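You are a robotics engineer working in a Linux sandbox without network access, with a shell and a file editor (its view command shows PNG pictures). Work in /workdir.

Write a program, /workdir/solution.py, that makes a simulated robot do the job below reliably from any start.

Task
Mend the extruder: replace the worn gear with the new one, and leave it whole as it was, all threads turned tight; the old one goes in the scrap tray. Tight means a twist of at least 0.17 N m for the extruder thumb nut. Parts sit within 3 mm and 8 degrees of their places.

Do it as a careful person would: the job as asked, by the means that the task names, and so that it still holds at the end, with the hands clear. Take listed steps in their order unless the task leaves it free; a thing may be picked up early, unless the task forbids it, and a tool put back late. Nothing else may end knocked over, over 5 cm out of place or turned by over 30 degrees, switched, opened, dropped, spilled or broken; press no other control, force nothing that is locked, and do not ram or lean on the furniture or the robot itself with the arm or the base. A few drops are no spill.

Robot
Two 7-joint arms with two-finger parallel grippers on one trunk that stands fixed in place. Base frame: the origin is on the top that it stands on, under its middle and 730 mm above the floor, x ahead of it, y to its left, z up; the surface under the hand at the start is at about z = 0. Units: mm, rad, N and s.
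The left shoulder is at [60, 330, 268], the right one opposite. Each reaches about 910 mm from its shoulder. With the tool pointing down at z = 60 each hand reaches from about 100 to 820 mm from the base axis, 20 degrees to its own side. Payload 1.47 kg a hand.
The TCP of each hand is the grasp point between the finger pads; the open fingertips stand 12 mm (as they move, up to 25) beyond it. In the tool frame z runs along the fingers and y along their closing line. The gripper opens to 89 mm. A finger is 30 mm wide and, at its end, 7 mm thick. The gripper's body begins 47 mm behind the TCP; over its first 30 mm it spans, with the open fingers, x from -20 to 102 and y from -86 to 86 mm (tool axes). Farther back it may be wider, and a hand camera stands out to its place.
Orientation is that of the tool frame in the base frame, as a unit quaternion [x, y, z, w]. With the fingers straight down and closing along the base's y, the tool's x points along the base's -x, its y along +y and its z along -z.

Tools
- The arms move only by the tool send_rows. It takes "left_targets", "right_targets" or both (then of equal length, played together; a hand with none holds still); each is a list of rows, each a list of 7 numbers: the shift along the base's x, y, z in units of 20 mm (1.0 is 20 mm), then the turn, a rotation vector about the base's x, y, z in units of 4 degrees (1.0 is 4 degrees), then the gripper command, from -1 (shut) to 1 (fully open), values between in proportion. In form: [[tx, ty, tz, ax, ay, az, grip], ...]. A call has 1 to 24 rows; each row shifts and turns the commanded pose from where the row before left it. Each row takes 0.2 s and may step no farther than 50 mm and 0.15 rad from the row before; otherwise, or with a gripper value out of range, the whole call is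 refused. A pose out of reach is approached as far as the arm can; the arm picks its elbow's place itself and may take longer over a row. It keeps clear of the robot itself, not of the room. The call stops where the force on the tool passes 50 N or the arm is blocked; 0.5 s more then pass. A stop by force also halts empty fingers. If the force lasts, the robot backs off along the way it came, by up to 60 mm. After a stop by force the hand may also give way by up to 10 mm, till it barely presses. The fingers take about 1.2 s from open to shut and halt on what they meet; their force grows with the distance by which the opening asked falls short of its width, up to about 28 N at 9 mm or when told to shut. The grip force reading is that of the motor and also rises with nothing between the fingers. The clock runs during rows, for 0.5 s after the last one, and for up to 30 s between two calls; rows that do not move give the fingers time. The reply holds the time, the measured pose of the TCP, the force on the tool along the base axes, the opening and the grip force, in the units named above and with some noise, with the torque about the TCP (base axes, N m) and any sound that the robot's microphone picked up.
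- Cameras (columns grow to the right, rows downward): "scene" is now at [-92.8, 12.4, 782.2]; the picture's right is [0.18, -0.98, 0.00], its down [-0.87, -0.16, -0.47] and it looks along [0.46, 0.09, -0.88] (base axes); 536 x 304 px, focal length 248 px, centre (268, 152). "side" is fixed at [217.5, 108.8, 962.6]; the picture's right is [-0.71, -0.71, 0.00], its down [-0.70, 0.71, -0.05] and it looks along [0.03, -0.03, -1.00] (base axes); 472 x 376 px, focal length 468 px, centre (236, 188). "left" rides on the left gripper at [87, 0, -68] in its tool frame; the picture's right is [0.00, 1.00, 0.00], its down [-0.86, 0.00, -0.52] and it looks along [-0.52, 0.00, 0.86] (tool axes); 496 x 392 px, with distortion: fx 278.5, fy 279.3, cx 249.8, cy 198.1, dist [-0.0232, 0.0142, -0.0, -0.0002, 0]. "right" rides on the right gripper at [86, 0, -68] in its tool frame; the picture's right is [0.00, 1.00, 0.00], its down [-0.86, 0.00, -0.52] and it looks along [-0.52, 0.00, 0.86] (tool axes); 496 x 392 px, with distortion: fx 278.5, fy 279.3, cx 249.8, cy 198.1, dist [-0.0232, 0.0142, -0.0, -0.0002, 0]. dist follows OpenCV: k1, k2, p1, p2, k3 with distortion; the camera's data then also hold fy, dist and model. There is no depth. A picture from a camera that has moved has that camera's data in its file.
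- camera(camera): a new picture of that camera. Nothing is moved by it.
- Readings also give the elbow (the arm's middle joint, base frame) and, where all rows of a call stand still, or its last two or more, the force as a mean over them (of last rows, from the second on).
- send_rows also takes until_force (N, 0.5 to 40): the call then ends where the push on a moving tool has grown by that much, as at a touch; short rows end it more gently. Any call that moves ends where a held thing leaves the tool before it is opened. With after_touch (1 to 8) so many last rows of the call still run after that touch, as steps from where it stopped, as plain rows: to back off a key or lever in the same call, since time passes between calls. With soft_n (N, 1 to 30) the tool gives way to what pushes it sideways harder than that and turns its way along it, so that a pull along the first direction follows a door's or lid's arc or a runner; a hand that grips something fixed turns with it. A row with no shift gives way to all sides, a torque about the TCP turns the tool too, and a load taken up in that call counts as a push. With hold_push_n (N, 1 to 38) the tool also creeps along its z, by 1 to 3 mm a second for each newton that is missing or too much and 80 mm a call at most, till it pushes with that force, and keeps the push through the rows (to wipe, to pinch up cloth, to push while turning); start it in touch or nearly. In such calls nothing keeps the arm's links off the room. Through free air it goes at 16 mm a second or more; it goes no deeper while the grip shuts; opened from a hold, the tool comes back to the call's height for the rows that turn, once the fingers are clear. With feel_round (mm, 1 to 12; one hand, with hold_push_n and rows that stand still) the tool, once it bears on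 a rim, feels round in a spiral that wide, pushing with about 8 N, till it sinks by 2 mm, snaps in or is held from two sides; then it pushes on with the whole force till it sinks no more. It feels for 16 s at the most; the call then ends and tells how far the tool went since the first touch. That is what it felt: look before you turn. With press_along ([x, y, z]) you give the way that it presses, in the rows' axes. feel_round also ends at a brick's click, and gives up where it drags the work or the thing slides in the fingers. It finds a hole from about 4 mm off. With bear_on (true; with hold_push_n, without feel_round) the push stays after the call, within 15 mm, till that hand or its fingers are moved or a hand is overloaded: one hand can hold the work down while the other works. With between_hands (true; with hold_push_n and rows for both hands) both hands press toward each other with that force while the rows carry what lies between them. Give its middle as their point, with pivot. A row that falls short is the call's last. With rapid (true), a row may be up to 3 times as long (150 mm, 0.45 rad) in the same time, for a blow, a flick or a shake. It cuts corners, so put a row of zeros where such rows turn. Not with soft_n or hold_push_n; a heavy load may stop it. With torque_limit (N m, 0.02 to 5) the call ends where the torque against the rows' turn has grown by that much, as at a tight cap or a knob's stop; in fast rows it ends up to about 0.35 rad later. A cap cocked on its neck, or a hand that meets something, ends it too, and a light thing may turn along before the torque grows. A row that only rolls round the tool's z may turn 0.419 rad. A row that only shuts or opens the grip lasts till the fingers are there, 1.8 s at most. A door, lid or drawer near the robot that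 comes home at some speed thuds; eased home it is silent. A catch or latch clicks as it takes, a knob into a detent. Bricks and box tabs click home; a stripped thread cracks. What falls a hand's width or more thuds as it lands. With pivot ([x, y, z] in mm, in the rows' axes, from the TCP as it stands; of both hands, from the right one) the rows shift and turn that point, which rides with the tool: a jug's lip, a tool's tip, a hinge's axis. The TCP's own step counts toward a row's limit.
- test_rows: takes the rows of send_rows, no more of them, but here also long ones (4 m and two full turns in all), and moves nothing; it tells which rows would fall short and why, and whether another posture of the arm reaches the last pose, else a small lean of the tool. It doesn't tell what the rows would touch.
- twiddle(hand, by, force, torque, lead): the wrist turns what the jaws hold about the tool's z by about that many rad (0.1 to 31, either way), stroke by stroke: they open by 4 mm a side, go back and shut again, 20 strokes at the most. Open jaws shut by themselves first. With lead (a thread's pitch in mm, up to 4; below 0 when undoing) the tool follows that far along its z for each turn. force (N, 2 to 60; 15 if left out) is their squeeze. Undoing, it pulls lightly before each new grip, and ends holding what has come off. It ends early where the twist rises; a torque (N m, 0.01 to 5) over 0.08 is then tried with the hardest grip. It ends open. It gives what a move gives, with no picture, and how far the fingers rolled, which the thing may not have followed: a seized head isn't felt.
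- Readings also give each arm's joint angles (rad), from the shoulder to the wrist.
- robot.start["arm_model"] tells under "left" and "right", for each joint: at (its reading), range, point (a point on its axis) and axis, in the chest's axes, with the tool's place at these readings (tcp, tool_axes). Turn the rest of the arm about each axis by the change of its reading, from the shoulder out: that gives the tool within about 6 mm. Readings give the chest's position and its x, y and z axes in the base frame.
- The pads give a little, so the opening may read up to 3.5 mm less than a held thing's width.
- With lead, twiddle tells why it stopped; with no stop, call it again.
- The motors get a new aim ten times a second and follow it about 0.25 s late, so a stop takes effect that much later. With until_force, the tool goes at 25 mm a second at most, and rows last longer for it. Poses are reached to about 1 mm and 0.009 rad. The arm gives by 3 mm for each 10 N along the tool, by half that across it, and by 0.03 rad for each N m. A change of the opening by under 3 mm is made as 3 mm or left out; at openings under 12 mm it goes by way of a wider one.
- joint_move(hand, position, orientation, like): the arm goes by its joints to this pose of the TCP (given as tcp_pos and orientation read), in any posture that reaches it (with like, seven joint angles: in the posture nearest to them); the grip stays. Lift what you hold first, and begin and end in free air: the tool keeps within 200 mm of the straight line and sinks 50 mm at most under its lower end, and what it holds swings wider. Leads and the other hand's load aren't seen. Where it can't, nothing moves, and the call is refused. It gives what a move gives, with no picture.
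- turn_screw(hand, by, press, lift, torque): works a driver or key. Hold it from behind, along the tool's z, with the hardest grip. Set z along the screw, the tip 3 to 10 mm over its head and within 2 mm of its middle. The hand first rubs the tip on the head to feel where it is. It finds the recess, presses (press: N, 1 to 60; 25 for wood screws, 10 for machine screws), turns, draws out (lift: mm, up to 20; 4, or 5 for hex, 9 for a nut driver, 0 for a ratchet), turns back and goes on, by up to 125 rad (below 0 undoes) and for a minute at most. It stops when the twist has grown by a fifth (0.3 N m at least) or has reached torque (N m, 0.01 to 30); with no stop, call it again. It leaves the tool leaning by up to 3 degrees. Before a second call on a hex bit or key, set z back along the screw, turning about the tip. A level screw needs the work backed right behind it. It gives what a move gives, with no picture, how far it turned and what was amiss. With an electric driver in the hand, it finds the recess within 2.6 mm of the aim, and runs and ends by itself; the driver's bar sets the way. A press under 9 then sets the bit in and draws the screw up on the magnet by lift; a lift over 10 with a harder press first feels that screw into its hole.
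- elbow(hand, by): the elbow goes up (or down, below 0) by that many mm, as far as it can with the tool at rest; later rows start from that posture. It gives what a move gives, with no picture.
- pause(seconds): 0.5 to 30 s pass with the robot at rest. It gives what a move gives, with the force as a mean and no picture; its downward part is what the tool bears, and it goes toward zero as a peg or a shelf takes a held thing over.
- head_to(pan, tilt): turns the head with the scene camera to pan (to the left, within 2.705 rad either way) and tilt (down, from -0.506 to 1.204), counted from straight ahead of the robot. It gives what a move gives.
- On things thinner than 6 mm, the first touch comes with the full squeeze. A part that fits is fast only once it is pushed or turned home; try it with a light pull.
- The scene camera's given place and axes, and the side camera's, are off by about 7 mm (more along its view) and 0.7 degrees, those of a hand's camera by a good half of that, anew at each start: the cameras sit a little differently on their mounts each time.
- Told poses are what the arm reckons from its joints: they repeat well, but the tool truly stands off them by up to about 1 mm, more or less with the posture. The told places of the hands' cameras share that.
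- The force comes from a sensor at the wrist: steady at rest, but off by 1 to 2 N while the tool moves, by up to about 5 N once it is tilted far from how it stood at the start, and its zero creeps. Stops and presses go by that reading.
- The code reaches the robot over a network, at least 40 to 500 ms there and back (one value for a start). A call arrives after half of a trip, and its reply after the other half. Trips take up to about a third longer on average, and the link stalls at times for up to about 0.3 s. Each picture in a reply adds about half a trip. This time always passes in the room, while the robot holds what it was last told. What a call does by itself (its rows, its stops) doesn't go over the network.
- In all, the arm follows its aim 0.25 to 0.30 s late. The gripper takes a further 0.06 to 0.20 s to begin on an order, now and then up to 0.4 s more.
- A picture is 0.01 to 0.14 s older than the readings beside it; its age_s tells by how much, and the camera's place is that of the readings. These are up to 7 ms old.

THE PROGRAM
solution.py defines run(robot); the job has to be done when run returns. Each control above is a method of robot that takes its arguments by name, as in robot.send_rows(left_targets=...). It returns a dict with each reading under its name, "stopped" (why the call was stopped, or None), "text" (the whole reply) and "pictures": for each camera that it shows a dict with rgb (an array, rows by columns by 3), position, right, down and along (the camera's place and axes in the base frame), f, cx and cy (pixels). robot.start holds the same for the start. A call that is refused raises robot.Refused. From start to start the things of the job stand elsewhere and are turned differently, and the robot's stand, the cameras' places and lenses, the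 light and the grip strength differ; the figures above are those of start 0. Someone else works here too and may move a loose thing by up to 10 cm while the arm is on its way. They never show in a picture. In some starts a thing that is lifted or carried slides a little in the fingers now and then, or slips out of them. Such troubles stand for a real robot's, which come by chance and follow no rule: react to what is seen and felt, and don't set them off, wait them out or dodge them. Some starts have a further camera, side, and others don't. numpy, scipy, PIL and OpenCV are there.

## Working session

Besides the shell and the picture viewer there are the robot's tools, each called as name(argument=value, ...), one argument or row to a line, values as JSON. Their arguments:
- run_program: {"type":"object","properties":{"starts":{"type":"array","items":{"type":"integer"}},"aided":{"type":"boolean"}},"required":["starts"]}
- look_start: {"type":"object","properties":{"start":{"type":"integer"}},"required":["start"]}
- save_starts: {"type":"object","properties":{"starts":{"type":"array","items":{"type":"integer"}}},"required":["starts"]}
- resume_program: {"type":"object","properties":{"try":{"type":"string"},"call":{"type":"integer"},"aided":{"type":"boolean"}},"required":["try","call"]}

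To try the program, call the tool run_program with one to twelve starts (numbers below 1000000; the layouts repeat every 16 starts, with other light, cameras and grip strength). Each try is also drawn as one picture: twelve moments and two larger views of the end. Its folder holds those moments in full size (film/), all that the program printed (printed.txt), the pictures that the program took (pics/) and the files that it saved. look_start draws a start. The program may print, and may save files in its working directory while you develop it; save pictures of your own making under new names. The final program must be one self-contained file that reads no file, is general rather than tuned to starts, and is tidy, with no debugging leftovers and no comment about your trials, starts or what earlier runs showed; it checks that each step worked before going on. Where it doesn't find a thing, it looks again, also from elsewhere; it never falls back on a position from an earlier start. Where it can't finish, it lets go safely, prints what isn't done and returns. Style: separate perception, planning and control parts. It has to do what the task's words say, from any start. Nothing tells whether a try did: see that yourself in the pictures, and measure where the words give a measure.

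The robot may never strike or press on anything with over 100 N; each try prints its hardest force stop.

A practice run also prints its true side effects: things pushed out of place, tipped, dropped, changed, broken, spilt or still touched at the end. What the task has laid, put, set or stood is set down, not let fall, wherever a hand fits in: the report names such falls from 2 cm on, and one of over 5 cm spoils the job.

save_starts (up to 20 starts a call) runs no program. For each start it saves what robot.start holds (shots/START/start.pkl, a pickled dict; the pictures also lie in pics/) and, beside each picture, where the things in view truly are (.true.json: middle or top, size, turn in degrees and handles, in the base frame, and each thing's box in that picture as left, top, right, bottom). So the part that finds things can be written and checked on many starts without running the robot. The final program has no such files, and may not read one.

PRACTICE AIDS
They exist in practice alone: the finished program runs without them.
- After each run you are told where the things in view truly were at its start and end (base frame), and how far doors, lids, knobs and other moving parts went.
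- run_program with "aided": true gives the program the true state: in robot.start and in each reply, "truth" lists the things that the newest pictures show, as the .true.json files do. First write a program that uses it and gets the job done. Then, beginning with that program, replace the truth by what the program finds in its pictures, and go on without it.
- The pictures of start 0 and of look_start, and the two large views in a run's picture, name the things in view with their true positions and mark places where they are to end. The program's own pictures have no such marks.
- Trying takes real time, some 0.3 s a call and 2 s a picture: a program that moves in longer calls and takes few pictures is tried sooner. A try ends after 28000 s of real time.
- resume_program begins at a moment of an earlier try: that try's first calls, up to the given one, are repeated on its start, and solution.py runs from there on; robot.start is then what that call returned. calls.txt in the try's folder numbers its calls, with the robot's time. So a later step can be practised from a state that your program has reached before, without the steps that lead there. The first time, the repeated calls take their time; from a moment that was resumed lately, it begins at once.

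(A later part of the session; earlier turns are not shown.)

```bash
cd /workdir && cat src/h_fitter.py src/i_job.py; cat dev/t_lean.py
```

```text
# ======================================================================================
# Control: handling the parts
# ======================================================================================

TOUCH = 4.
LIGHT_PULL = 4.5
TIGHT, TIGHT_ENOUGH = 0.24, 0.185


class Fitter:
    """The right hand handles the parts; the left one waits aside, or holds the extruder down."""

    def __init__(self, robot):
        self.scene = Scene()
        self.hand, self.helper = Arm(robot, 'right', least_span=350.), Arm(robot, 'left', least_span=200.)
        self.hand.partner, self.helper.partner = self.helper, self.hand
        self.scout = Scout(robot, self.scene, self.hand)
        self.unloaded = self.span = 0.

    # ---- taking and leaving

    def approach(self, part, plan, watch, hover):
        """Comes to hover over the best pose of a plan, planning afresh after each look; returns that pose."""
        hand, scene = self.hand, self.scene
        room = 12. if part.state == LOOSE else 4.
        goal = hand.travel(scene, with_risk(scene, plan(scene, part), hand.opening, scene.solids(without=[part]), room))
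        for height, stride in ((hover + 5., 20.), (hover, 2.5)):
            watch(part)
            planned, goal = goal, min((pose for _, pose in plan(scene, part)), key=goal.differs)
            if goal.differs(planned) > 20.:
                raise Setback(f'the {part.name} needs another grasp than was planned')
            hand.go(hand.true_to(goal.raised(height)), stride=stride)
        return goal

    def lower(self, goal, beyond=0., force=TOUCH, stride=2.5):
        """Lowers the hand until it touches or is that far beyond the goal; returns how far over the goal it is."""
        self.hand.move(self.hand.true_to(goal.raised(-beyond)), stride=stride, until_force=force)
        if 'blocked' in self.hand.stopped:
            raise self.hand.halted()
        return self.hand.tool.place[2] - goal.place[2]

    def grips(self, part):
        """Whether the part is between the fingers; if it isn't, it counts as lost."""
        there = self.hand.opening > self.span - 5. and 'left the tool' not in self.hand.stopped
        if not there:
            part.state, part.pose = LOST, self.scene.pose_of(part, self.hand.tool)
        return there

    def check_grip(self, part):
        if not self.grips(part):
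            raise Setback(f'the {part.name} is not between the fingers')

    def shut_on(self, part):
        self.unloaded = self.hand.force[2]
        self.hand.grip(0.)
        self.check_grip(part)
        if self.hand.opening > self.span + 5.:
            raise Setback(f'the fingers met something wider than the {part.name}')

    def grasp(self, part):
        """Shuts the fingers on a part where it sits or lies, and returns its pose in the tool's frame."""
        self.hand.grip(open_width(part))
        hover = part.shape.height / 2 - part.tips + (14. if part.state == LOOSE else 8.)
        goal = self.approach(part, grasp_poses, self.scout.watch, hover)
        self.lower(goal.raised(4.))
        if self.lower(goal) > 3.:
            raise Setback(f'the fingers met something beside the {part.name}')
        in_hand = self.hand.tool.inverse() @ self.scene.pose_of(part)
        self.span = part.shape.height if abs(in_hand.axes[1, 2]) > 0.8 else part.shape.width
        self.shut_on(part)
        return Pose(in_hand.place * [1., 0., 1.], in_hand.axes)

    def lift(self, part, in_hand):
        part.state, part.pose, part.outline = HELD, in_hand, None
        self.scene.fit_held(part, self.scout.look())
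        self.hand.go(overhead(self.hand.aim), stride=12.)
        self.check_grip(part)

    def take(self, part):
        """Gets a part into the hand, from wherever it is."""
        if part.state == LOST:
            self.scout.find_part(part)
        if part.state != HELD:
            in_hand = self.grasp(part)
            if part.state == SEATED:
                (self.unscrew if part.shape is NUT else self.draw_off)(part)
            self.lift(part, in_hand)

    def set_down(self, part, goal):
        """Lowers the held part towards the goal until it rests, and lets go."""
        hand = self.hand
        height = self.lower(goal, 12., 3.)
        self.check_grip(part)
        if not -11. < height < 14.:
            raise Setback(f'the {part.name} did not come to rest where it should')
        pose = hand.tool @ part.pose
        if pose.tilt < 35.:
            pose = upright(pose.place, pose.yaw).at_height(lowest(part, goal @ part.pose) + part.shape.height / 2)
        hand.grip(open_width(part))
        part.state, part.pose = LOOSE, pose
        hand.go(hand.aim.raised(35.), stride=10.)

    def park(self, part):
        """Sets the held part down on a free spot, upright if possible, and looks how it lies."""
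        hand, scene = self.hand, self.scene
        spots = free_spots(scene, part, (hand.shoulder, self.helper.shoulder))
        goal = hand.travel(scene, set_down_poses(scene, part, spots, True))
        hand.go(goal.raised(22.), stride=30.)
        self.set_down(part, goal)
        if not scene.track_loose(part, self.scout.look()):
            part.state = LOST
            self.scout.find_part(part)

    def withdraw(self):
        """Raises the hand, having let go of anything but a part that it is known to carry."""
        hand = self.hand
        if not any(part.state == HELD and self.grips(part) for part in self.scene.parts) and hand.asked == 0.:
            hand.grip(hand.opening + 12.)
        hand.move(overhead(hand.aim), stride=12.)
        hand.straighten()

    # ---- the left hand

    def rest_helper(self):
        helper = self.helper
        if helper.tool.place[2] < CARRY:
            helper.move(helper.aim.raised(8.), backed_off(helper.aim), stride=10.)
        rest = hand_pose([*(helper.shoulder[:2] + [240., 270.]), ABOVE_ALL + 10.], -90.)
        helper.travel(self.scene, [(0., rest), (10., rest.spun(-45.))])

    def hold_down(self):
        """The left hand comes in from the side and bears on the extruder's base."""
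        helper, scene = self.helper, self.scene
        helper.grip(0.)
        working_hand = mounted(hand_pieces(round(self.hand.opening)), self.hand.tool)
        goal = helper.travel(scene, holding_poses(scene, helper.shoulder, working_hand), backed_off)
        helper.go(goal.raised(8.), stride=5., until_force=8.)
        helper.move(helper.true_to(goal.raised(-8.)), stride=2., until_force=TOUCH)
        if abs(helper.tool.place[2] - goal.place[2]) > 5.:
            raise Setback("the left hand did not meet the extruder's base")
        helper.bear_down(20.)

    # ---- undoing and fastening

    def draw_off(self, part):
        """Pulls a part loose; unless it comes easily, the left hand holds the extruder down."""
        if not self.hand.pull(LIGHT_PULL, self.unloaded):
            try:
                self.hold_down()
                if not self.hand.pull(40., self.unloaded):
                    raise Setback(f'the {part.name} does not come off')
            finally:
                self.rest_helper()
        self.check_grip(part)

    def roll_limits(self):
        limits = self.hand.roll_limits()
        if limits[1] - limits[0] < 60.:
            raise Setback('the hand has no room to turn the nut')
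        return limits

    def turn_nut(self, nut, angle, limits, rate=23.6, **guard):
        """Turns a nut along its thread, gripping it anew at the wrist's limit; false if the guard stops it."""
        hand, way = self.hand, np.sign(angle)
        fresh, end = limits if way > 0 else limits[::-1]
        while way * angle > 0.1:
            if way * (end - hand.wound) < min(way * angle, 15.):
                hand.grip(nut.shape.width + 9.)
                hand.roll(fresh - hand.wound)
                self.shut_on(nut)
            stroke = way * min(way * angle, way * (end - hand.wound))
            climb = np.diff(np.clip([nut.rise, nut.rise + stroke / 360. * PITCH], 0., THREAD))[0]
            turned, through = hand.roll(stroke, rate, climb, **guard)
            self.check_grip(nut)
            angle, nut.rise = angle - stroke, nut.rise + turned / 360. * PITCH
            if not through and 'torque' not in hand.stopped:
                raise Setback(f'the hand could not turn the {nut.name}')
            if not through:
                return False
        return True

    def unscrew(self, nut):
        limits = self.roll_limits()
        self.turn_nut(nut, 30., limits, rate=5.)
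        self.turn_nut(nut, max(THREAD - nut.rise, 0.) / PITCH * 360. + 120., limits)
        for _ in range(8):
            nut.rise = THREAD
            if self.hand.pull(LIGHT_PULL, self.unloaded):
                return
            self.turn_nut(nut, 240., limits)
        raise Setback(f'the {nut.name} does not come off its stud')

    def tighten(self, nut, limits):
        """Turns on degree by degree while the twist grows, and returns the greatest twist."""
        most = 0.
        for count in range(36):
            self.turn_nut(nut, -1., limits)
            most = max(most, self.hand.torque[2])
            if most >= TIGHT or (count >= 7 and most < 0.07):
                break
        return most

    def screw_on(self, nut):
        """Runs the nut down its thread, slowly where it is due to seat, and tightens it."""
        limits = self.roll_limits()
        self.hand.go(self.hand.aim.raised(-1.2))
        for _ in range(10):
            left = nut.rise / PITCH * 360.
            angle, rate = (left - 50., 23.6) if left > 80. else (120., 3.) if left > -40. else (240., 8.)
            runs_freely = self.turn_nut(nut, -angle, limits, rate, torque_limit=0.12)
            twist = 0. if runs_freely else self.tighten(nut, limits)
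            if twist >= TIGHT_ENOUGH:
                print(f'The {nut.name} is tight at {twist:.2f} N m.')
                return
        raise Setback(f'the {nut.name} does not get tight')

    def snapped(self):
        return 'snap' in self.hand.sounds or not self.hand.pull(3.5, self.unloaded)

    def press(self, touch, force):
        """Pushes down from a touch with up to that force, and eases off again."""
        self.lower(touch, 0.7 * force, force, 1.5)
        self.hand.go(self.hand.aim.at_height(self.hand.tool.place[2]), stride=5.)

    def snap_on(self, spinner):
        """Pushes the spinner home in the grip, or else harder with the fingertips on top of it."""
        hand, resting = self.hand, self.hand.aim
        self.press(resting, 30.)
        if self.snapped():
            return
        self.lower(resting, 3.)
        self.withdraw()
        hand.grip(0.)
        top = resting.raised(spinner.shape.height / 2 - spinner.tips)
        hand.go(top.raised(6.), stride=12.)
        self.press(top, 40.)
        self.withdraw()
        self.grasp(spinner)
        if not self.snapped():
            self.lower(hand.aim, 8.)
            raise Setback('the spinner does not snap on')

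    # ---- fitting

    def watch_hold(self, part):
        """Looks at the extruder and at the part in the hand, which is taken anew if it has slid."""
        view = self.scout.watch_extruder()
        self.check_grip(part)
        if not self.scene.track_held(part, view):
            self.park(part)
            raise Setback(f'the {part.name} slid in the fingers')

    def offer(self, part):
        """Brings the held part down over its shaft or stud until it rests, feeling for the bore if it catches."""
        hand = self.hand
        entry = SHAFT_TOP + part.shape.height / 2 - part.seat.place[2]
        goal = self.approach(part, seating_poses, self.watch_hold, entry + 4.).raised(part.rest)
        height = self.lower(goal, 6.)
        self.check_grip(part)
        if height > 3.:
            hand.send([hand.aim] * 3, hold_push_n=8., feel_round=4.)
            height = self.lower(hand.aim.at_height(goal.place[2]), 6.)
            self.check_grip(part)
        if not -5. < height <= 3.:
            raise Setback(f'the {part.name} does not go down on its seat')
        part.state, part.rise = SEATED, part.rest

    def take_squarely(self, part):
        """Takes a loose part, setting it down and taking it anew until it sits right in the fingers."""
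        for _ in range(5):
            self.take(part)
            if part.outline is not None and held_squarely(part):
                return
            self.hand.shun()
            self.park(part)
        raise Setback(f'the {part.name} cannot be got upright into the hand')

    # ---- the steps of the job; each goes on from wherever an earlier try of it has left things

    def prepare(self):
        for arm in (self.helper, self.hand):
            arm.move(overhead(arm.aim, ABOVE_ALL))
        self.rest_helper()
        self.scout.survey()

    def stand_up(self, part):
        """Stands a loose part up if it lies, while the table still has the most room for that."""
        for _ in range(4):
            if part.state == LOOSE and part.pose.tilt < 8.:
                return
            self.remove(part)
        raise Setback(f'the {part.name} does not stand up')

    def remove(self, part):
        self.take(part)
        self.park(part)

    def scrapped(self, part):
        """Looks whether a part that is out of the hand lies in the tray; if it doesn't, it counts as lost."""
        if part.state in (SEATED, HELD):
            return False
        part.state = LOST
        return self.scout.seen_in_tray(part)

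    def scrap(self, part):
        if self.scrapped(part):
            return
        self.take(part)
        self.scout.visit_tray()
        self.set_down(part, self.approach(part, scrapping_poses, lambda _: self.scout.watch_tray(), 28.))
        if not self.scrapped(part):
            raise Setback(f'the {part.name} is not in the tray')

    def install(self, part):
        self.hand.sounds = ''
        if part.state == LOST:
            self.scout.find_part(part)
        if part.state == SEATED:
            self.grasp(part)
        else:
            self.take_squarely(part)
            self.offer(part)
        if part.shape is NUT:
            self.screw_on(part)
        elif part.shape is SPINNER:
            self.snap_on(part)
        else:
            self.lower(self.hand.aim, 5., 6., 1.5)
        part.rise = 0.
        self.withdraw()
        if not self.scout.seen_seated(part):
            part.state, part.pose = LOST, self.scene.pose_of(part)
            raise Setback(f'the {part.name} is not to be seen on its seat')
        if part.rise > 3.:
            self.take(part)
            raise Setback(f'the {part.name} stood too high')
        part.rise = 0.

    def stand_clear(self):
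        """Sets down what the hand still holds, and raises the hand."""
        self.withdraw()
        for part in self.scene.parts:
            if part.state == HELD:
                self.park(part)
        self.hand.move(overhead(self.hand.aim, 260.))
# ======================================================================================
# The job
# ======================================================================================

TRIES = 10


def persist(fitter, step):
    """Tries a step until it works, choosing differently after each setback; false if it never does."""
    for arm in (fitter.hand, fitter.helper):
        arm.shunned, arm.chosen = [], None
    for attempt in range(TRIES):
        try:
            if attempt:
                fitter.withdraw()
            step()
            return True
        except (Setback, ValueError, fitter.hand.robot.Refused) as setback:
            print(f'Setback: {setback}.')
            fitter.hand.shun()
            fitter.helper.shun()
    return False


def run(robot):
    fitter = Fitter(robot)
    scene = fitter.scene
    to_do = [('find the extruder, the tray and the new gear', fitter.prepare),
             ('have the new gear standing ready', partial(fitter.stand_up, scene.new)),
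             *[(f'take off the {part.name}', partial(fitter.remove, part))
               for part in (scene.spinner, *scene.nuts, scene.cover)],
             ('put the worn gear in the scrap tray', partial(fitter.scrap, scene.worn)),
             *[(f'fit the {part.name}', partial(fitter.install, part))
               for part in (scene.new, scene.cover, *scene.nuts, scene.spinner)],
             ('see that the worn gear is still in the tray', partial(fitter.scrap, scene.worn))]
    while to_do and persist(fitter, to_do[0][1]):
        print(f'Done: {to_do.pop(0)[0]}.')
    persist(fitter, fitter.stand_clear)
    print('Not done: ' + '; '.join(name for name, _ in to_do) + '.' if to_do else 'The extruder is mended.')
exec(open('/workdir/dev/vw.py').read().rsplit("\nif __name__",1)[0])
SH=np.array([60,-330,268.]),np.array([60,330,268.])
src2=open('/workdir/src/e_plan.py').read()
for run,i in (('017_start39',15),('017_start37',20),('017_start34',15),('017_start46',20),('016_start43',20),('016_start38',20),('016_start47',20),('016_start44',20)):
    D=loadv(run); sc=scene_at(D['shots'][i]); g=sc.ground; n=g.seen.size
    g.seen,g.bare,g.wood=[np.unpackbits(m)[:n].reshape(g.seen.shape)>0 for m in D['ground']]; g.measure()
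    p=sc.new; p.state=HELD; p.pose=Pose((9.,0,19.),turn((0,1,0),90.))
    t=time.time(); spots=free_spots(sc,p,SH,*([int(sys.argv[1])] if len(sys.argv)>1 else [])); opts=set_down_poses(sc,p,spots,True)
    R=sorted(((c+strain(q,30.,SH[0],350.),c,q) for c,q in opts),key=lambda r:r[0])
    print(run,'ext',sc.extruder.place[:2].round(),'tray',sc.tray.place[:2].round(),'%.1fs'%(time.time()-t))
    for tot,c,q in R[:4]:
        pts=q.outer(WRIST_SWEEP); low=pts[pts[:,2]<150]
        print('   %4.0f (%3.0f)'%(tot,c),q.place.round(),'yaw %4.0f lean %.0f'%(hand_yaw(q),180-q.tilt),'wrist',q.outer(WRIST).round(),'zmin %.0f'%pts[:,2].min(),'room',np.round(room(sc,low,sc.solids())) if len(low) else '')
```

```bash
cd /workdir && cat src/d_scene.py
```

```text
# ======================================================================================
# Perception: what is where
# ======================================================================================

BOARD_TOP = 9.


def disc(radius):
    size = 2 * int(radius / CELL) + 1
    return cv2.getStructuringElement(cv2.MORPH_ELLIPSE, (size, size))


def opened(mask, radius):
    return cv2.morphologyEx(mask.astype(np.uint8), cv2.MORPH_OPEN, disc(radius)) > 0


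def closed(mask, radius):
    return cv2.morphologyEx(mask.astype(np.uint8), cv2.MORPH_CLOSE, disc(radius)) > 0


def patches(mask, least_area):
    _, labels, stats, _ = cv2.connectedComponentsWithStats(mask.astype(np.uint8))
    return mask & (stats[labels, cv2.CC_STAT_AREA] * CELL ** 2 >= least_area)


def signed_distance(mask):
    """For each cell, how far it lies outside the mask."""
    outside, inside = (cv2.distanceTransform(m.astype(np.uint8), cv2.DIST_L2, 5) for m in (~mask, mask))
    return np.minimum(outside, 200.) * CELL - np.minimum(inside, 200.) * CELL


class Ground:
    """A map of the table top: bare, covered by a wooden board, or cluttered by something else."""

    def __init__(self):
        self.seen, self.bare, self.wood = (np.zeros(GRID.shape[:2], bool) for _ in range(3))
        self.measure()

    def add(self, view, solids):
        high, low = view.image.max(-1), view.image.min(-1)
        r, g, b = np.moveaxis(view.image, -1, 0)
        light = np.log(high + 30.)
        rough = np.abs(cv2.GaussianBlur(light, (0, 0), 1.) - cv2.GaussianBlur(light, (0, 0), 2.5))
        hue = (g - b) / np.maximum(r - b, 1.)
        warm = r - b > np.interp(r, (190., 235.), (0.15, 0.06)) * (r + 15.)
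        brown = warm & (r - b < 0.5 * r) & (hue > 0.3) & (hue < 0.9) & (r > 90.)
        grey = (high - low < 0.16 * (high + 15.)) & (high > 60.) & (rough < 0.022) & ~brown
        bare, seen = view.plan(grey.astype(np.uint8), 0., solids)
        wood, wood_seen = view.plan(brown.astype(np.uint8), BOARD_TOP, solids)
        near = np.linalg.norm((GRID - view.camera.place)[..., :2], axis=-1) < 1.5 * view.camera.place[2]
        self.seen |= seen & near
        self.bare |= patches(opened((bare > 0) & seen & near, 12.), 9000.)
        self.wood |= patches(opened((wood > 0) & wood_seen & near, 6.), 1500.)
        self.measure()

    def measure(self):
        self.to_wood = signed_distance(closed(self.wood, 16.))
        self.to_clutter = signed_distance(patches(opened(self.seen & ~closed(self.bare | self.wood, 20.), 10.), 4000.))
        self.to_covered = signed_distance(~self.bare | self.wood)

    @staticmethod
    def at(plane, points):
        cells = np.round((np.asarray(points)[..., :2] - GRID[0, 0, :2]) / CELL).astype(int)
        return plane[cells[..., 0].clip(0, plane.shape[0] - 1), cells[..., 1].clip(0, plane.shape[1] - 1)]


SEATED, HELD, LOOSE, LOST = 'seated', 'held', 'loose', 'lost'
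FLIP = Pose(axes=turn((1., 0., 0.), 180.))


@dataclass(eq=False)
class Part:
    """A part of the extruder, and where it is now."""
    name: str
    shape: Shape
    seat: Pose           # its place on the extruder
    tips: float          # height of the fingertips over its middle in a grasp
    rest: float = 0.     # how far over its seat it comes to rest before it is fastened
    state: str = SEATED
    rise: float = 0.     # seated: how far over its seat it stands
    pose: Pose = None    # held: in the tool's frame; loose: in the base frame; lost: where it was last
    outline: Pose = None  # held: how the camera saw it in the tool's frame just after the grasp
    misses: list = field(default_factory=list)  # places where a close look didn't find it


class Scene:
    """What is known of the things on the table, kept up to date from views."""

    def __init__(self):
        self.extruder = self.tray = None
        self.correction = Pose()
        self.ground = Ground()
        self.spinner = Part('spinner', SPINNER, Pose((0., 0., 97.5)), -4.8, 1.5)
        self.nuts = [Part(f'thumb nut {i + 1}', NUT, Pose((x, 0., 94.5)), -2.3, THREAD) for i, x in enumerate(STUDS)]
        self.cover = Part('cover', COVER, Pose((0., 0., 84.)), -2.2)
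        self.worn = Part('worn gear', WORN_GEAR, Pose((0., 0., 68.)), 1.)
        self.new = Part('new gear', NEW_GEAR, Pose((0., 0., 68.)), 1., state=LOST)
        self.parts = [self.spinner, *self.nuts, self.cover, self.worn, self.new]

    def pose_of(self, part, tool=None):
        """In the base frame; None if that isn't known."""
        if part.state == SEATED and self.extruder is not None:
            return self.extruder @ part.seat.raised(part.rise)
        if part.state == HELD and tool is not None:
            return tool @ part.pose
        return part.pose if part.state == LOOSE else None

    def bodies(self, tool=None, without=()):
        """The parts whose place is known, as (piece, pose); what is held only if the tool is given."""
        placed = [(part.shape.body, self.pose_of(part, tool)) for part in self.parts if part not in without]
        return [(body, pose) for body, pose in placed if pose is not None]

    def solids(self, tool=None, without=()):
        """The same with the extruder and the tray."""
        found = self.bodies(tool, without)
        if self.tray is not None and TRAY not in without:
            found += mounted(TRAY_WALLS, self.tray)
        if self.extruder is not None and EXTRUDER not in without:
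            found += mounted([FOOT, *EXTRUDER[1:]], self.extruder)
        return found

    def fit_extruder(self, view, guess, reaches):
        seated = [part for part in self.parts if part.state == SEATED]
        others = [(part.shape.body, guess @ part.seat.raised(part.rise)) for part in seated]
        others += self.solids(view.tool, [EXTRUDER, *seated])
        return fit([view], mounted(EXTRUDER), guess, (8., 8., 0., 0., 0., 5.), reaches, others)

    def track_extruder(self, view):
        """Follows small shifts of the extruder; false if it isn't about where it was."""
        found = self.fit_extruder(view, self.extruder, (6., 3., 2.))
        if found.good and found.count >= 40:
            self.extruder = found.pose
        return found.good and found.count >= 40

    def find_extruder(self, view, near):
        """Looks for the blue base, and tells its ends apart by the black lever."""
        for patch in scan(view, 'blue', BASE.top, 130., 100., within(near, 70.)):
            guess = patch.at_height(0. if self.extruder is None else self.extruder.place[2])
            found = self.fit_extruder(view, lever_first([view], guess), (10., 6., 4., 2.))
            if found.count >= 40 and found.support >= 0.5:
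                self.extruder = found.pose
                return True
        return False

    def calibrate(self, views):
        """Finds the camera's true place on the hand, and the whole extruder, from views all around it."""
        rough = fit(views, mounted([BASE]), self.extruder, (10., 10., 0., 0., 0., 4.), (30., 20., 12., 6.),
                    self.solids(without=[EXTRUDER]) + mounted(EXTRUDER[1:], self.extruder), (6., 6., 6., 0., 0., 0.))
        model = mounted(EXTRUDER)
        for part in (self.spinner, *self.nuts, self.cover):
            model += mounted(part.shape.pieces[:2 if part.shape is NUT else 1], part.seat)
        found = fit(views, model, lever_first(views, rough.pose), (8., 8., 0.5, 0.2, 0.2, 4.),
                    (12., 8., 5., 3., 2., 2.), camera_freedom=(4., 4., 6., 0.5, 0.5, 0.5))
        if found.support >= 0.7:
            self.extruder, self.correction = found.pose, found.correction
        return found.support >= 0.7

    def track_tray(self, view, guess):
        """Fits the tray near the guess; false if it isn't about there."""
        level = upright(guess.place, guess.yaw).at_height(BOARD_TOP + TRAY.height / 2)
        found = fit([view], mounted(TRAY.pieces), level, (6., 6., 2., 3., 3., 5.), (10., 6., 4., 3., 3.),
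                    self.solids(view.tool, [TRAY]))
        if found.count >= 40 and found.support >= 0.45:
            self.tray = upright(found.pose.place, found.pose.yaw)
        return found.count >= 40 and found.support >= 0.45

    def find_tray(self, view, near):
        found = scan(view, 'red', 24., TRAY.length, TRAY.width, within(near, 70.), self.solids(view.tool, [TRAY]))
        return any(self.track_tray(view, patch) for patch in found)

    def lies_in_tray(self, part, view):
        """Looks for something dark within the tray's red rim, and takes it for the part."""
        dark = (view.score('red') < 0.25) & (view.image.max(-1) < 130.)
        plan, seen = view.plan(dark.astype(np.uint8), self.tray.place[2] + TRAY.height / 2)
        inside = (np.abs(self.tray.inner(GRID)[..., :2]) < [47., 37.]).all(-1)
        blob = opened((plan > 0) & seen & inside, 6.)
        if blob.any():
            part.state, part.pose = LOOSE, upright(GRID[blob].mean(0)).at_height(self.tray.place[2] + 3.)
        return blob.any()

    def fit_part(self, part, views, guess, freedom, reaches=(6., 3., 2.)):
        """Fits a part near the guess, trying other turns of its lobes if the first doesn't suit."""
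        nearby = self.solids(views[0].tool, [part])
        others = [(piece, pose) for piece, pose in nearby if not passes_through(piece, pose, guess)]
        pieces = [piece for piece in part.shape.pieces if len(others) == len(nearby) or isinstance(piece, Prism)]
        lobed, best = 0. < part.shape.period < 180., None
        for spin in np.arange(3 if lobed else 1) * part.shape.period / 3:
            found = fit(views, mounted(pieces), guess.spun(spin),
                        (*freedom[:5], 8. if lobed else freedom[5] * bool(part.shape.period)), reaches, others)
            best = found if best is None or found.merit > best.merit + 2. else best
            if best.support > 0.9:
                break
        return best

    def fit_level(self, part, view, guess):
        """Fits a part that can only have shifted sideways and turned about the vertical."""
        steep = np.abs(guess.axes[2])
        return self.fit_part(part, [view], guess, (*(4. * (steep < 0.7)), *(4. * (steep >= 0.7))))

    def track_loose(self, part, view):
        """Follows small shifts of a loose part; false if it isn't about where it was."""
        found = self.fit_level(part, view, part.pose)
        if found.good and found.support >= 0.7:
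            part.pose = teeth_down(part, [view], found.pose)
        return found.good and found.support >= 0.7

    def fit_held(self, part, view):
        """Finds how a part sits between the fingers that have just shut on it."""
        level = self.fit_level(part, view, view.tool @ part.pose)
        if level.good:
            part.pose = view.tool.inverse() @ level.pose
            part.outline = self.held_outline(part, view, part.pose)
        return level.good and part.outline is not None

    def held_outline(self, part, view, guess):
        found = self.fit_part(part, [view], view.tool @ guess, (3., 3., 3., 6., 6., 3.))
        return view.tool.inverse() @ found.pose if found.good else None

    def track_held(self, part, view):
        """Follows a held part's turns about its own axis; false if it has slid in the fingers since the grasp.

        The camera tells distance worst, so a change along its line of sight counts half.
        """
        now = self.held_outline(part, view, part.outline)
        if now is None:
            return False
        change = part.outline.inverse() @ now
        sight = unit((view.tool @ part.outline).inner(view.camera.place))
        part.pose, part.outline = part.pose.spun(change.yaw), part.outline.spun(change.yaw)
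        return np.linalg.norm(change.place - 0.5 * (change.place @ sight) * sight) < 1.4 and change.tilt < 4.

    def sightings(self, part, view, allowed, z=12.):
        """Patches of the part's colour that no other known thing accounts for."""
        others = self.bodies(view.tool, [part])
        if part.shape.colour in ('dark', 'brass'):
            others += mounted(EXTRUDER[2:7], self.extruder)
        return scan(view, part.shape.colour, z, part.shape.length, part.shape.width, allowed, others, 4)

    def doubt(self, part, place):
        """How much farther off a sighting counts for lying by clutter, or where the part was missed before."""
        misses = sum(apart(place, other) < 30. for other in part.misses)
        return min(5. * max(50. - self.ground.at(self.ground.to_clutter, place), 0.) + 150. * misses, 440.)

    def identify(self, part, views, near):
        """Finds how a loose part lies near a place, from two views; false if it isn't there."""
        fits, heights = [], np.arange(3., 105. if apart(near, self.extruder.place) < 90. else 40., 1.5)
        twins = [views[1].project(patch.place) for patch in self.sightings(part, views[1], within(near, 80.))]
        for patch in self.sightings(part, views[0], within(near, 60.))[:2] if twins else ():
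            pixel = views[0].project(patch.place)
            pair = min(((views[0].on_level(pixel, z), views[1].on_level(twin, z))
                        for twin in twins for z in heights), key=lambda pair: apart(*pair))
            if apart(*pair) < 12.:
                level = upright((pair[0] + pair[1]) / 2, patch.yaw)
                fits += [self.fit_part(part, views, level @ Pose(axes=axes), (4., 4., 4., *freedom), (8., 5., 3., 2.))
                         for axes, freedom in resting_ways(part.shape)]
        if not fits:
            return False
        best = max(fits, key=lambda found: found.merit)
        if best.support < 0.8:
            leaning = self.fit_part(part, views, best.pose, (4., 4., 4., 15., 15., 15.), (8., 6., 4., 3., 2.))
            best = leaning if leaning.support > best.support + 0.1 else best
        if best.good:
            part.state, part.pose = LOOSE, settled(part, as_before(part, teeth_down(part, views, best.pose)))
        return best.good

    def rise_of(self, part, view):
        """How far the part stands over its seat; None if the view doesn't show it there."""
        seat = self.extruder @ part.seat
        fits = [self.fit_part(part, [view], seat.raised(rise), (0.3, 0.3, 3., 0., 0., 3.)) for rise in {0., part.rest}]
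        best = max(fits, key=lambda found: found.merit)
        return seat.inner(best.pose.place)[2] if best.count >= 12 and best.support >= 0.45 else None


def within(place, radius):
    return np.linalg.norm(GRID[..., :2] - np.asarray(place)[:2], axis=-1) < radius


def lever_first(views, extruder):
    """The extruder's pose, turned end for end if that is where the black lever shows."""
    ways = [extruder, extruder.spun(180.)]
    knobs = np.array([[way.outer(LEVER_KNOB) for way in ways]])
    return ways[sum(view.sample(view.score('dark'), view.project(knobs))[0] for view in views).argmax()]


def teeth_down(part, views, pose):
    """The pose, with a gear's z pointing away from its teeth."""
    return pose @ FLIP if part.shape is NEW_GEAR and teeth_side(views, pose) > 0 else pose


def as_before(part, pose):
    """Of the poses that look like this one, that which is turned most as the part was last."""
    if part.pose is None or not part.shape.period:
        return pose
    return min((pose.spun(spin) for spin in np.arange(0., 360., part.shape.period)), key=part.pose.differs)


def lowest(part, pose):
    return pose.outer(part.shape.body.corners)[:, 2].min()


def settled(part, pose):
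    """The pose, resting on the table, a board or the tray's floor if it is about at the height of one."""
    drops = np.array([0., BOARD_TOP, BOARD_TOP + TRAY.height / 2 + TRAY_FLOOR]) - lowest(part, pose)
    drop = min(drops, key=abs)
    return pose.raised(drop) if abs(drop) < 4. else pose


def passes_through(piece, pose, part_pose):
    """Whether a piece is a stud or the shaft that a part sits on."""
    return piece.top == SHAFT_TOP and piece.distance(pose.inner(part_pose.place)) < 2.


def resting_ways(shape):
    """The ways in which a part can lie on a level top, each with its freedom to turn."""
    ways = [(np.eye(3), (0., 0., 8.))]
    if shape in (NUT, SPINNER):
        ways.append((FLIP.axes, (0., 0., 8.)))
    if shape is not COVER:
        yaws = np.arange(0., 360. if shape in (NUT, SPINNER) else 180., 45.)
        ways += [(turn(UP, yaw) @ turn((0., 1., 0.), 90.), (20., 0., 0.)) for yaw in yaws]
    return ways
```

```bash
cd /workdir && cat dev/wrap.py dev/probe.py dev/vw.py; ls runs | tr '\n' ' '; ls runs/023_start87 runs/024* runs/025* 2>/dev/null | head -60
```

```text
# ---- dev only ----
import builtins as _b, pickle as _pk, traceback as _tb, time as _time
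np.set_printoptions(suppress=True, precision=1, linewidth=220)
_f = open('log.txt', 'w'); _S = []; _G = dict(t=0., n=0, truth=None, depth=0, call=0)
def _log(*a):
    _b.print('%4d %6.1f' % (_G['call'], _G['t']), *[' '.join(str(x).split()) for x in a], file=_f); _f.flush()
def print(*a): _log('##', *a); _b.print('%.0f' % _G['t'], *a) if not str(a[0]).startswith('Done') else None
def _P(p): return 'None' if p is None else '%s y%.1f t%.1f' % (p.place, p.yaw, p.tilt)
def _true(name, near):
    name = name.replace(' 1', '').replace(' 2', '')
    T = [t for t in _G['truth'] or [] if name in t['name']]
    if not T: return ''
    t = min(T, key=lambda t: apart(t['centre'], near))
    return 'TRUE %s y%.0f t%s' % (np.array(t['centre']), t['yaw'], t['tilt'])
class _Robot:
    def __init__(s, r): s.r = r; s.start = r.start; s.Refused = r.Refused
    def __getattr__(s, name):
        def call(**kw):
            _G['call'] += 1
            try: o = getattr(s.r, name)(**kw)
            except s.Refused as e: _log('REFUSED', name, e); raise
            _G['t'] = o.get('time', _G['t'])
            if o.get('truth') is not None: _G['truth'] = o['truth']
            skip = ('time', 'left_', 'right_', 'chest', 'head pan', 'left joints', 'right joints', 'truth')
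            extra = ' | '.join(l for l in o['text'].split('\n') if not l.startswith(skip))
            extra = extra.replace("the commanded pose now lies on the row's line, as far along as the tool got", '').replace('the force on the tool changed by as much as was asked', 'touch').replace(' (right hand)', '')[:300]
            if name == 'send_rows':
                h = 'left' if 'left_targets' in kw else 'right'; R = np.array(kw[h + '_targets'])
                tool = Pose(o[h + '_tcp_pos'], Rotation.from_quat(o[h + '_orientation']).as_matrix())
                _log('  >', h[0], len(R), R[:, :3].sum(0) * 20, 'r%.0f' % (R[:, 5].sum() * 4), {k[:5]: v for k, v in kw.items() if 'targets' not in k} or '', '=', tool.place, 'y%.0f l%.1f' % (hand_yaw(tool), 180 - tool.tilt),
                     'q%.0f' % np.degrees(o[h + '_joint angles'][-1]), 'F', np.array(o[h + '_wrist_force']), 'T%.2f' % o[h + '_ft_torque'][2], 'w%.1f' % o[h + '_width'], extra)
                if h == 'left': _log('  R', np.array(o['right_tcp_pos']), np.array(o['right_wrist_force']))
            elif name in ('elbow', 'joint_move'): _log('  !', name, kw['hand'], np.degrees(o[kw['hand'] + '_joint angles']).round(), extra)
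            elif name == 'test_rows':
                if 'short' in extra: _log('  ?', extra[:170])
            elif name == 'camera':
                pic = dict(o['pictures'][kw['camera']]); pic['rgb'] = cv2.imencode('.png', pic['rgb'])[1]
                _S.append(dict(call=_G['call'], pic=pic, truth=o.get('truth'), cam=kw['camera']))
            return o
        return call
def _hook(cls, name, after=None, before=None):
    old = getattr(cls, name)
    def new(self, *a, **k):
        if before: before(self, *a, **k)
        r = old(self, *a, **k)
        if after: after(self, r, *a, **k)
        return r
    setattr(cls, name, new)
def _state(sc):
    D = lambda p: None if p is None else (p.place, p.axes)
    return dict(extruder=D(sc.extruder), tray=D(sc.tray), correction=D(sc.correction), parts=[(p.state, p.rise, D(p.pose), D(p.outline)) for p in sc.parts])
def _looked(s, v):
    _S[-1].update(tool=(v.tool.place, v.tool.axes), width=s.hand.opening, state=_state(s.scene)); _log('  look', len(_S) - 1)
_hook(Scout, 'look', _looked)
_oldfit = fit
def fit(*a, **k):
    r = _oldfit(*a, **k); _G['fit'] = r; return r
_F = lambda r: '%.2f/%d' % (r.support, r.count)
def _ext(s, r, *a): _log('  ext', r, _F(_G['fit']) if 'fit' in _G else '', _P(s.extruder), _true('motor', (0, 0)))
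for _n in ('track_extruder', 'find_extruder'): _hook(Scene, _n, _ext)
_hook(Scene, 'calibrate', lambda s, r, *a: (_ext(s, r), _log('  CAL', s.correction.place, Rotation.from_matrix(s.correction.axes).as_rotvec(degrees=True))))
_hook(Scene, 'lies_in_tray', lambda s, r, p, v: _log('  in tray', r, _P(p.pose), _true(p.name, s.tray.place)))
_hook(Scene, 'track_tray', lambda s, r, *a: _log('  tray', r, _F(_G['fit']), _P(s.tray), _true('scrap tray', (0, 0))))
_hook(Scene, 'fit_part', lambda s, r, *a, **k: _G.update(part=r))
_hook(Scene, 'track_loose', lambda s, r, p, v: _log('  loose', p.name, r, _F(_G['part']), _P(p.pose), _true(p.name, p.pose.place)))
_hook(Scene, 'identify', lambda s, r, p, v, near: _log('  identify', p.name, near, r, _P(p.pose), _true(p.name, near)))
_hook(Scene, 'fit_level', lambda s, r, p, v, g: p.state == HELD and _log('  level', p.name, _F(r), _P(FLIP @ v.tool.inverse() @ r.pose)))
_hook(Scene, 'held_outline', lambda s, r, p, v, g: _log('  outline', p.name, _F(_G['part']), _P(r and FLIP @ r), 'change', r and _P(g.inverse() @ r), _true(p.name, v.tool.place)))
_hook(Scene, 'rise_of', lambda s, r, p, v: _log('  rise', p.name, r and round(r, 1), _F(_G['part']), _true(p.name, s.extruder.outer(p.seat.place))))
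_hook(Scene, 'sightings', lambda s, r, p, *a: _log('  sightings', p.name, [q.place[:2].astype(int).tolist() for q in r]))
for _n in ('grasp', 'set_down', 'offer', 'unscrew', 'screw_on', 'snap_on', 'draw_off', 'tighten'):
    _hook(Fitter, _n, before=lambda s, p, *a, _n=_n: _log('*', _n, p.name, p.state, 'rise %.2f' % p.rise, _true(p.name, s.hand.tool.place)))
_hook(Fitter, 'hold_down', before=lambda s: _log('* hold_down'))
_hook(Fitter, 'lower', lambda s, r, *a: _log('  height %.1f' % r, 'off', (s.hand.tool.place - a[0].place)[:2]))
_hook(Arm, 'roll_limits', lambda s, r: _log('  limits', np.array(r)))
_hook(Arm, 'travel', lambda s, r, sc, opts, *a: _log('  travel', s.side[0], r.place, 'y%.0f l%.0f' % (hand_yaw(r), 180 - r.tilt), 'cost %.0f' % [c for c, p in opts if p is r][0], '+%.0f' % strain(r, s.opening, s.shoulder, s.least_span), 'of', len(opts), 'q', np.degrees(s.joints[:3]).round(), 'sw %.0f' % ((s.elbow - s.shoulder) @ heading(bearing(s.tool.place - s.shoulder) + 90.))))
_hook(Fitter, '__init__', lambda s, r, *a: _G.update(fitter=s))
_run = run
def run(robot):
    t0 = _time.process_time()
    try: _run(_Robot(robot))
    except BaseException: _log(_tb.format_exc()[-1500:]); _b.print(_tb.format_exc()[-900:])
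    finally:
        g = _G['fitter'].scene.ground
        _pk.dump(dict(shots=_S, ground=[np.packbits(m) for m in (g.seen, g.bare, g.wood)]), open('views.pkl', 'wb'))
        _b.print('cpu %.0f calls %d pics %d' % (_time.process_time() - t0, _G['call'], len(_S)))
# ---- dev only ----
np.set_printoptions(suppress=True, precision=1, linewidth=220)
def run(robot):
    s = robot.start
    print(' | '.join(l for l in s['text'].split('\n') if not l.startswith(('left', 'chest', 'head')))[:900])
    m = s['arm_model']['right']; chest = np.array(s['chest position'])
    P = [np.array(p) + chest for p in m['point']]; A = [np.array(a) for a in m['axis']]
    dq = np.array(s['right_joint angles']) - np.array(m['at'])
    for i in range(7):
        R = Rotation.from_rotvec(dq[i] * A[i]).as_matrix()
        for j in range(i + 1, 7): P[j] = P[i] + R @ (P[j] - P[i]); A[j] = R @ A[j]
    for p, a in zip(P, A): print(p, a.round(2).tolist())
    robot.head_to(pan=-0.2, tilt=1.05)
    for cam in ('scene', 'side', 'left'):
        try: robot.camera(camera=cam)
        except Exception as e: print(cam, e)
# usage: vw.py cols scale crop|- run:idx ...   (draws stored looks with the believed scene)
exec(open('/workdir/dev/dv.py').read())
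def loadv(run):
    p=run if run.startswith('/') else '/workdir/runs/'+run
    D=pickle.load(open(p+'/views.pkl','rb'))
    for s in D['shots']: s['pic']['rgb']=cv2.imdecode(s['pic']['rgb'],1)
    return D
def scene_at(s):
    sc=Scene(); st=s['state']; U=lambda p:None if p is None else Pose(*p)
    sc.extruder,sc.tray,sc.correction=U(st['extruder']),U(st['tray']),U(st['correction'])
    for p,(a,b,c,d) in zip(sc.parts,st['parts']): p.state,p.rise,p.pose,p.outline=a,b,U(c),U(d)
    return sc
def vw(s):
    if 'tool' not in s: return View(s['pic'])
    return View(s['pic'],Pose(*s['tool']),s['width'],Pose(*s['state']['correction']))
if __name__=='__main__':
    cols,sc=int(sys.argv[1]),float(sys.argv[2]); crop=None if sys.argv[3]=='-' else eval(sys.argv[3]); ims=[]; C={}
    for a in sys.argv[4:]:
        r,idx=a.rsplit(':',1); D=C.setdefault(r,None) or loadv(r); C[r]=D
        for i in idx.split(','):
            im=draw(vw(D['shots'][int(i)]),sc=sc,crop=crop,tag='%s:%s'%(r[-7:],i)); ims.append(im if not ims else cv2.resize(im,ims[0].shape[1::-1]))
    sheet(ims,cols)
002_start0 003_start0 004_start0 005_start0 006_start0 007_start12 007_start14 007_start15 007_start6 008_start0 008_start12 008_start14 009_start1 009_start11 009_start13 009_start14 009_start2 009_start3 009_start4 009_start5 009_start6 009_start7 009_start8 009_start9 010_start0 010_start12 010_start2 010_start6 011_start2 012_start17 012_start19 012_start20 012_start21 012_start23 012_start24 012_start25 012_start26 012_start27 012_start29 012_start30 012_start31 013_start23 014_start29 015_start29 016_start32 016_start34 016_start35 016_start37 016_start38 016_start39 016_start41 016_start43 016_start44 016_start45 016_start46 016_start47 017_start33 017_start34 017_start36 017_start37 017_start39 017_start40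 017_start42 017_start46 018_start48 018_start50 018_start51 018_start53 018_start54 018_start55 018_start57 018_start59 018_start60 018_start61 018_start62 018_start63 019_start59 020_start59 021_start59 022_start49 022_start52 022_start56 022_start58 022_start66 022_start69 022_start70 022_start71 022_start75 022_start76 022_start78 022_start79 023_start64 023_start67 023_start73 023_start77 023_start81 023_start85 023_start86 023_start87 023_start91 023_start92 023_start94 023_start95 024_start87 025_start87 runs/023_start87:
calls.txt
film
film.png
pics
printed.txt
solution.py

runs/024_start87:
calls.txt
film
film.png
pics
printed.txt
solution.py

runs/025_start87:
calls.txt
film
film.png
pics
printed.txt
solution.py
```

```bash
cd /workdir && sed -i 's/Pose((9.,0,19.)/Pose((-9.,0,19.)/' dev/t_lean.py && ./build.sh >/dev/null && cat dev/dv.py | head -20; cat build.sh; python3 dev/t_lean.py 16; cp dev/solution_022.py solution.py
```

```text
import pickle,glob,sys,os,time
src=''.join(open(f).read()+'\n\n' for f in sorted(glob.glob('/workdir/src/[a-z]_*.py')))
exec(compile(src,'solution','exec'))
np.set_printoptions(suppress=True,precision=2,linewidth=200)
def load(run):
    p='/workdir/runs/'+run
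    if os.path.exists(p+'/shots.pkl'): return pickle.load(open(p+'/shots.pkl','rb'))
    return [dict(tag='cal',pos=np.array(o['right_tcp_pos']),quat=o['right_orientation'],width=o['right_width'],pic=c['pictures']['right'],truth=c['truth']) for o,c in pickle.load(open(p+'/log.pkl','rb'))]
def view(s,corr=None):
    if s.get('pos') is None: return View(s['pic'])
    return View(s['pic'],Pose(s['pos'],Rotation.from_quat(s['quat']).as_matrix()),s['width'],corr)
def truth(s,name):
    return [t for t in s['truth'] if name in t['name']]
def draw(v,edges=None,pose=None,sc=3,crop=None,tag='',fingers=False,pts=None):
    im=np.uint8(v.image.clip(0,255))[...,::-1]; im=cv2.resize(im,None,fx=sc,fy=sc,interpolation=cv2.INTER_CUBIC)
    P=lambda q:tuple(int(round(x)) for x in (np.array(q)+0.5)*sc-0.5)
    if edges is not None:
        px=v.project(pose.outer(edges.points)); m=edges.misses(pose)
        for q,f,d in zip(px,edges.found,m):
            cv2.circle(im,P(q),1,(0,255,0) if abs(d)<1.2 else (255,0,255),-1)
#!/bin/bash
# usage: build.sh [extra dev files]   (no args: clean program)
cd /workdir
python3 - "$@" <<'P'
import glob,sys
parts=[open(f).read().rstrip('\n') for f in sorted(glob.glob('src/[a-z]_*.py'))+sys.argv[1:]]
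s='\n\n\n'.join(parts)+'\n'
compile(s,'solution.py','exec'); open('solution.py','w').write(s); print(s.count('\n'),'lines')
P
017_start39 ext [278. 127.] tray [ 384. -106.] 1.6s
     23 ( 23) [420.  84.  30.] yaw -150 lean 60 wrist [236. -22. 153.] zmin 29 room [84. 65.]
     49 ( 49) [424.  80.  30.] yaw -120 lean 60 wrist [ 318. -104.  153.] zmin 29 room [12. 12.]
     59 ( 59) [394. 100.  30.] yaw -120 lean 60 wrist [288. -84. 153.] zmin 29 room [18. 18.]
     71 ( 66) [410.  34.  30.] yaw -150 lean 60 wrist [226. -72. 153.] zmin 29 room [77. 13.]
017_start37 ext [278. 127.] tray [ 397. -116.] 1.9s
     16 ( 11) [394.  60.  30.] yaw -120 lean 60 wrist [ 288. -124.  153.] zmin 29 room [28. 28.]
     22 ( 21) [420.  44.  30.] yaw -150 lean 60 wrist [236. -62. 153.] zmin 29 room [86. 81.]
     23 ( 22) [424.  40.  30.] yaw -120 lean 60 wrist [ 318. -144.  153.] zmin 29 room [26. 26.]
     26 ( 26) [420.  84.  30.] yaw -150 lean 60 wrist [236. -22. 153.] zmin 29 room [84. 81.]
017_start34 ext [278. 127.] tray [ 307. -119.] 1.1s
     18 ( 18) [400.  18.  30.] yaw  -90 lean 60 wrist [ 400. -194.  153.] zmin 29 room [37. 19.]
     21 ( 21) [400.  58.  30.] yaw  -90 lean 60 wrist [ 400. -154.  153.] zmin 29 room [17. 17.]
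     29 ( 12) [390.  24.  30.] yaw -150 lean 60 wrist [206. -82. 153.] zmin 29 room [27. 27.]
     35 ( 35) [420.  84.  30.] yaw -150 lean 60 wrist [236. -22. 153.] zmin 29 room [17. 17.]
017_start46 ext [188. 143.] tray [ 344. -110.] 1.7s
     20 ( 20) [380.  84.  30.] yaw -150 lean 60 wrist [196. -22. 153.] zmin 29 room [44. 44.]
     20 ( 20) [420.  84.  30.] yaw -150 lean 60 wrist [236. -22. 153.] zmin 29 room [22. 22.]
     20 ( 19) [400.  54.  30.] yaw -150 lean 60 wrist [216. -52. 153.] zmin 29 room [65. 65.]
     22 ( 22) [344. 150.  30.] yaw -120 lean 60 wrist [238. -34. 153.] zmin 29 room [25. 25.]
016_start43 ext [171.  90.] tray [264. -73.] 0.9s
     15 ( 14) [330.  58.  30.] yaw  -90 lean 60 wrist [ 330. -154.  153.] zmin 29 room [32. 23.]
     17 ( 17) [344.  50.  30.] yaw -240 lean 60 wrist [238. 234. 153.] zmin 29 room [32. 32.]
     18 ( 18) [390.  88.  30.] yaw  -90 lean 60 wrist [ 390. -124.  153.] zmin 29 room [28. 21.]
     20 ( 18) [384.  50.  30.] yaw -240 lean 60 wrist [278. 234. 153.] zmin 29 room [65. 65.]
016_start38 ext [151.  50.] tray [312. -85.] 1.0s
     18 ( 18) [364.  40.  30.] yaw -240 lean 60 wrist [258. 224. 153.] zmin 29 room [54. 54.]
     19 ( 19) [390.  48.  30.] yaw  -90 lean 60 wrist [ 390. -164.  153.] zmin 29 room [28. 28.]
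     25 ( 24) [334.  60.  30.] yaw -240 lean 60 wrist [228. 244. 153.] zmin 29 room [18. 18.]
     26 ( 24) [404.  40.  30.] yaw -240 lean 60 wrist [298. 224. 153.] zmin 29 room [87. 81.]
016_start47 ext [157.  77.] tray [ 339. -144.] 1.7s
     21 ( 21) [410.  18.  30.] yaw  -90 lean 60 wrist [ 410. -194.  153.] zmin 29 room [22. 22.]
     22 ( 21) [404.  40.  30.] yaw -240 lean 60 wrist [298. 224. 153.] zmin 29 room [87. 81.]
     24 ( 23) [434.  20.  30.] yaw -240 lean 60 wrist [328. 204. 153.] zmin 29 room [117.  81.]
     27 ( 27) [444. -20.  30.] yaw -240 lean 60 wrist [338. 164. 153.] zmin 29 room [117.  81.]
016_start44 ext [278. 127.] tray [ 424. -125.] 1.7s
     22 ( 12) [390.  34.  30.] yaw -150 lean 60 wrist [206. -72. 153.] zmin 29 room [57. 57.]
     27 ( 27) [418.  20.  30.] yaw -180 lean 60 wrist [206.  20. 153.] zmin 29 room [19. 19.]
     28 ( 12) [394.  30.  30.] yaw -120 lean 60 wrist [ 288. -154.  153.] zmin 29 room [117.  48.]
     33 ( 22) [420.  14.  30.] yaw -150 lean 60 wrist [236. -92. 153.] zmin 29 room [90. 81.]
```

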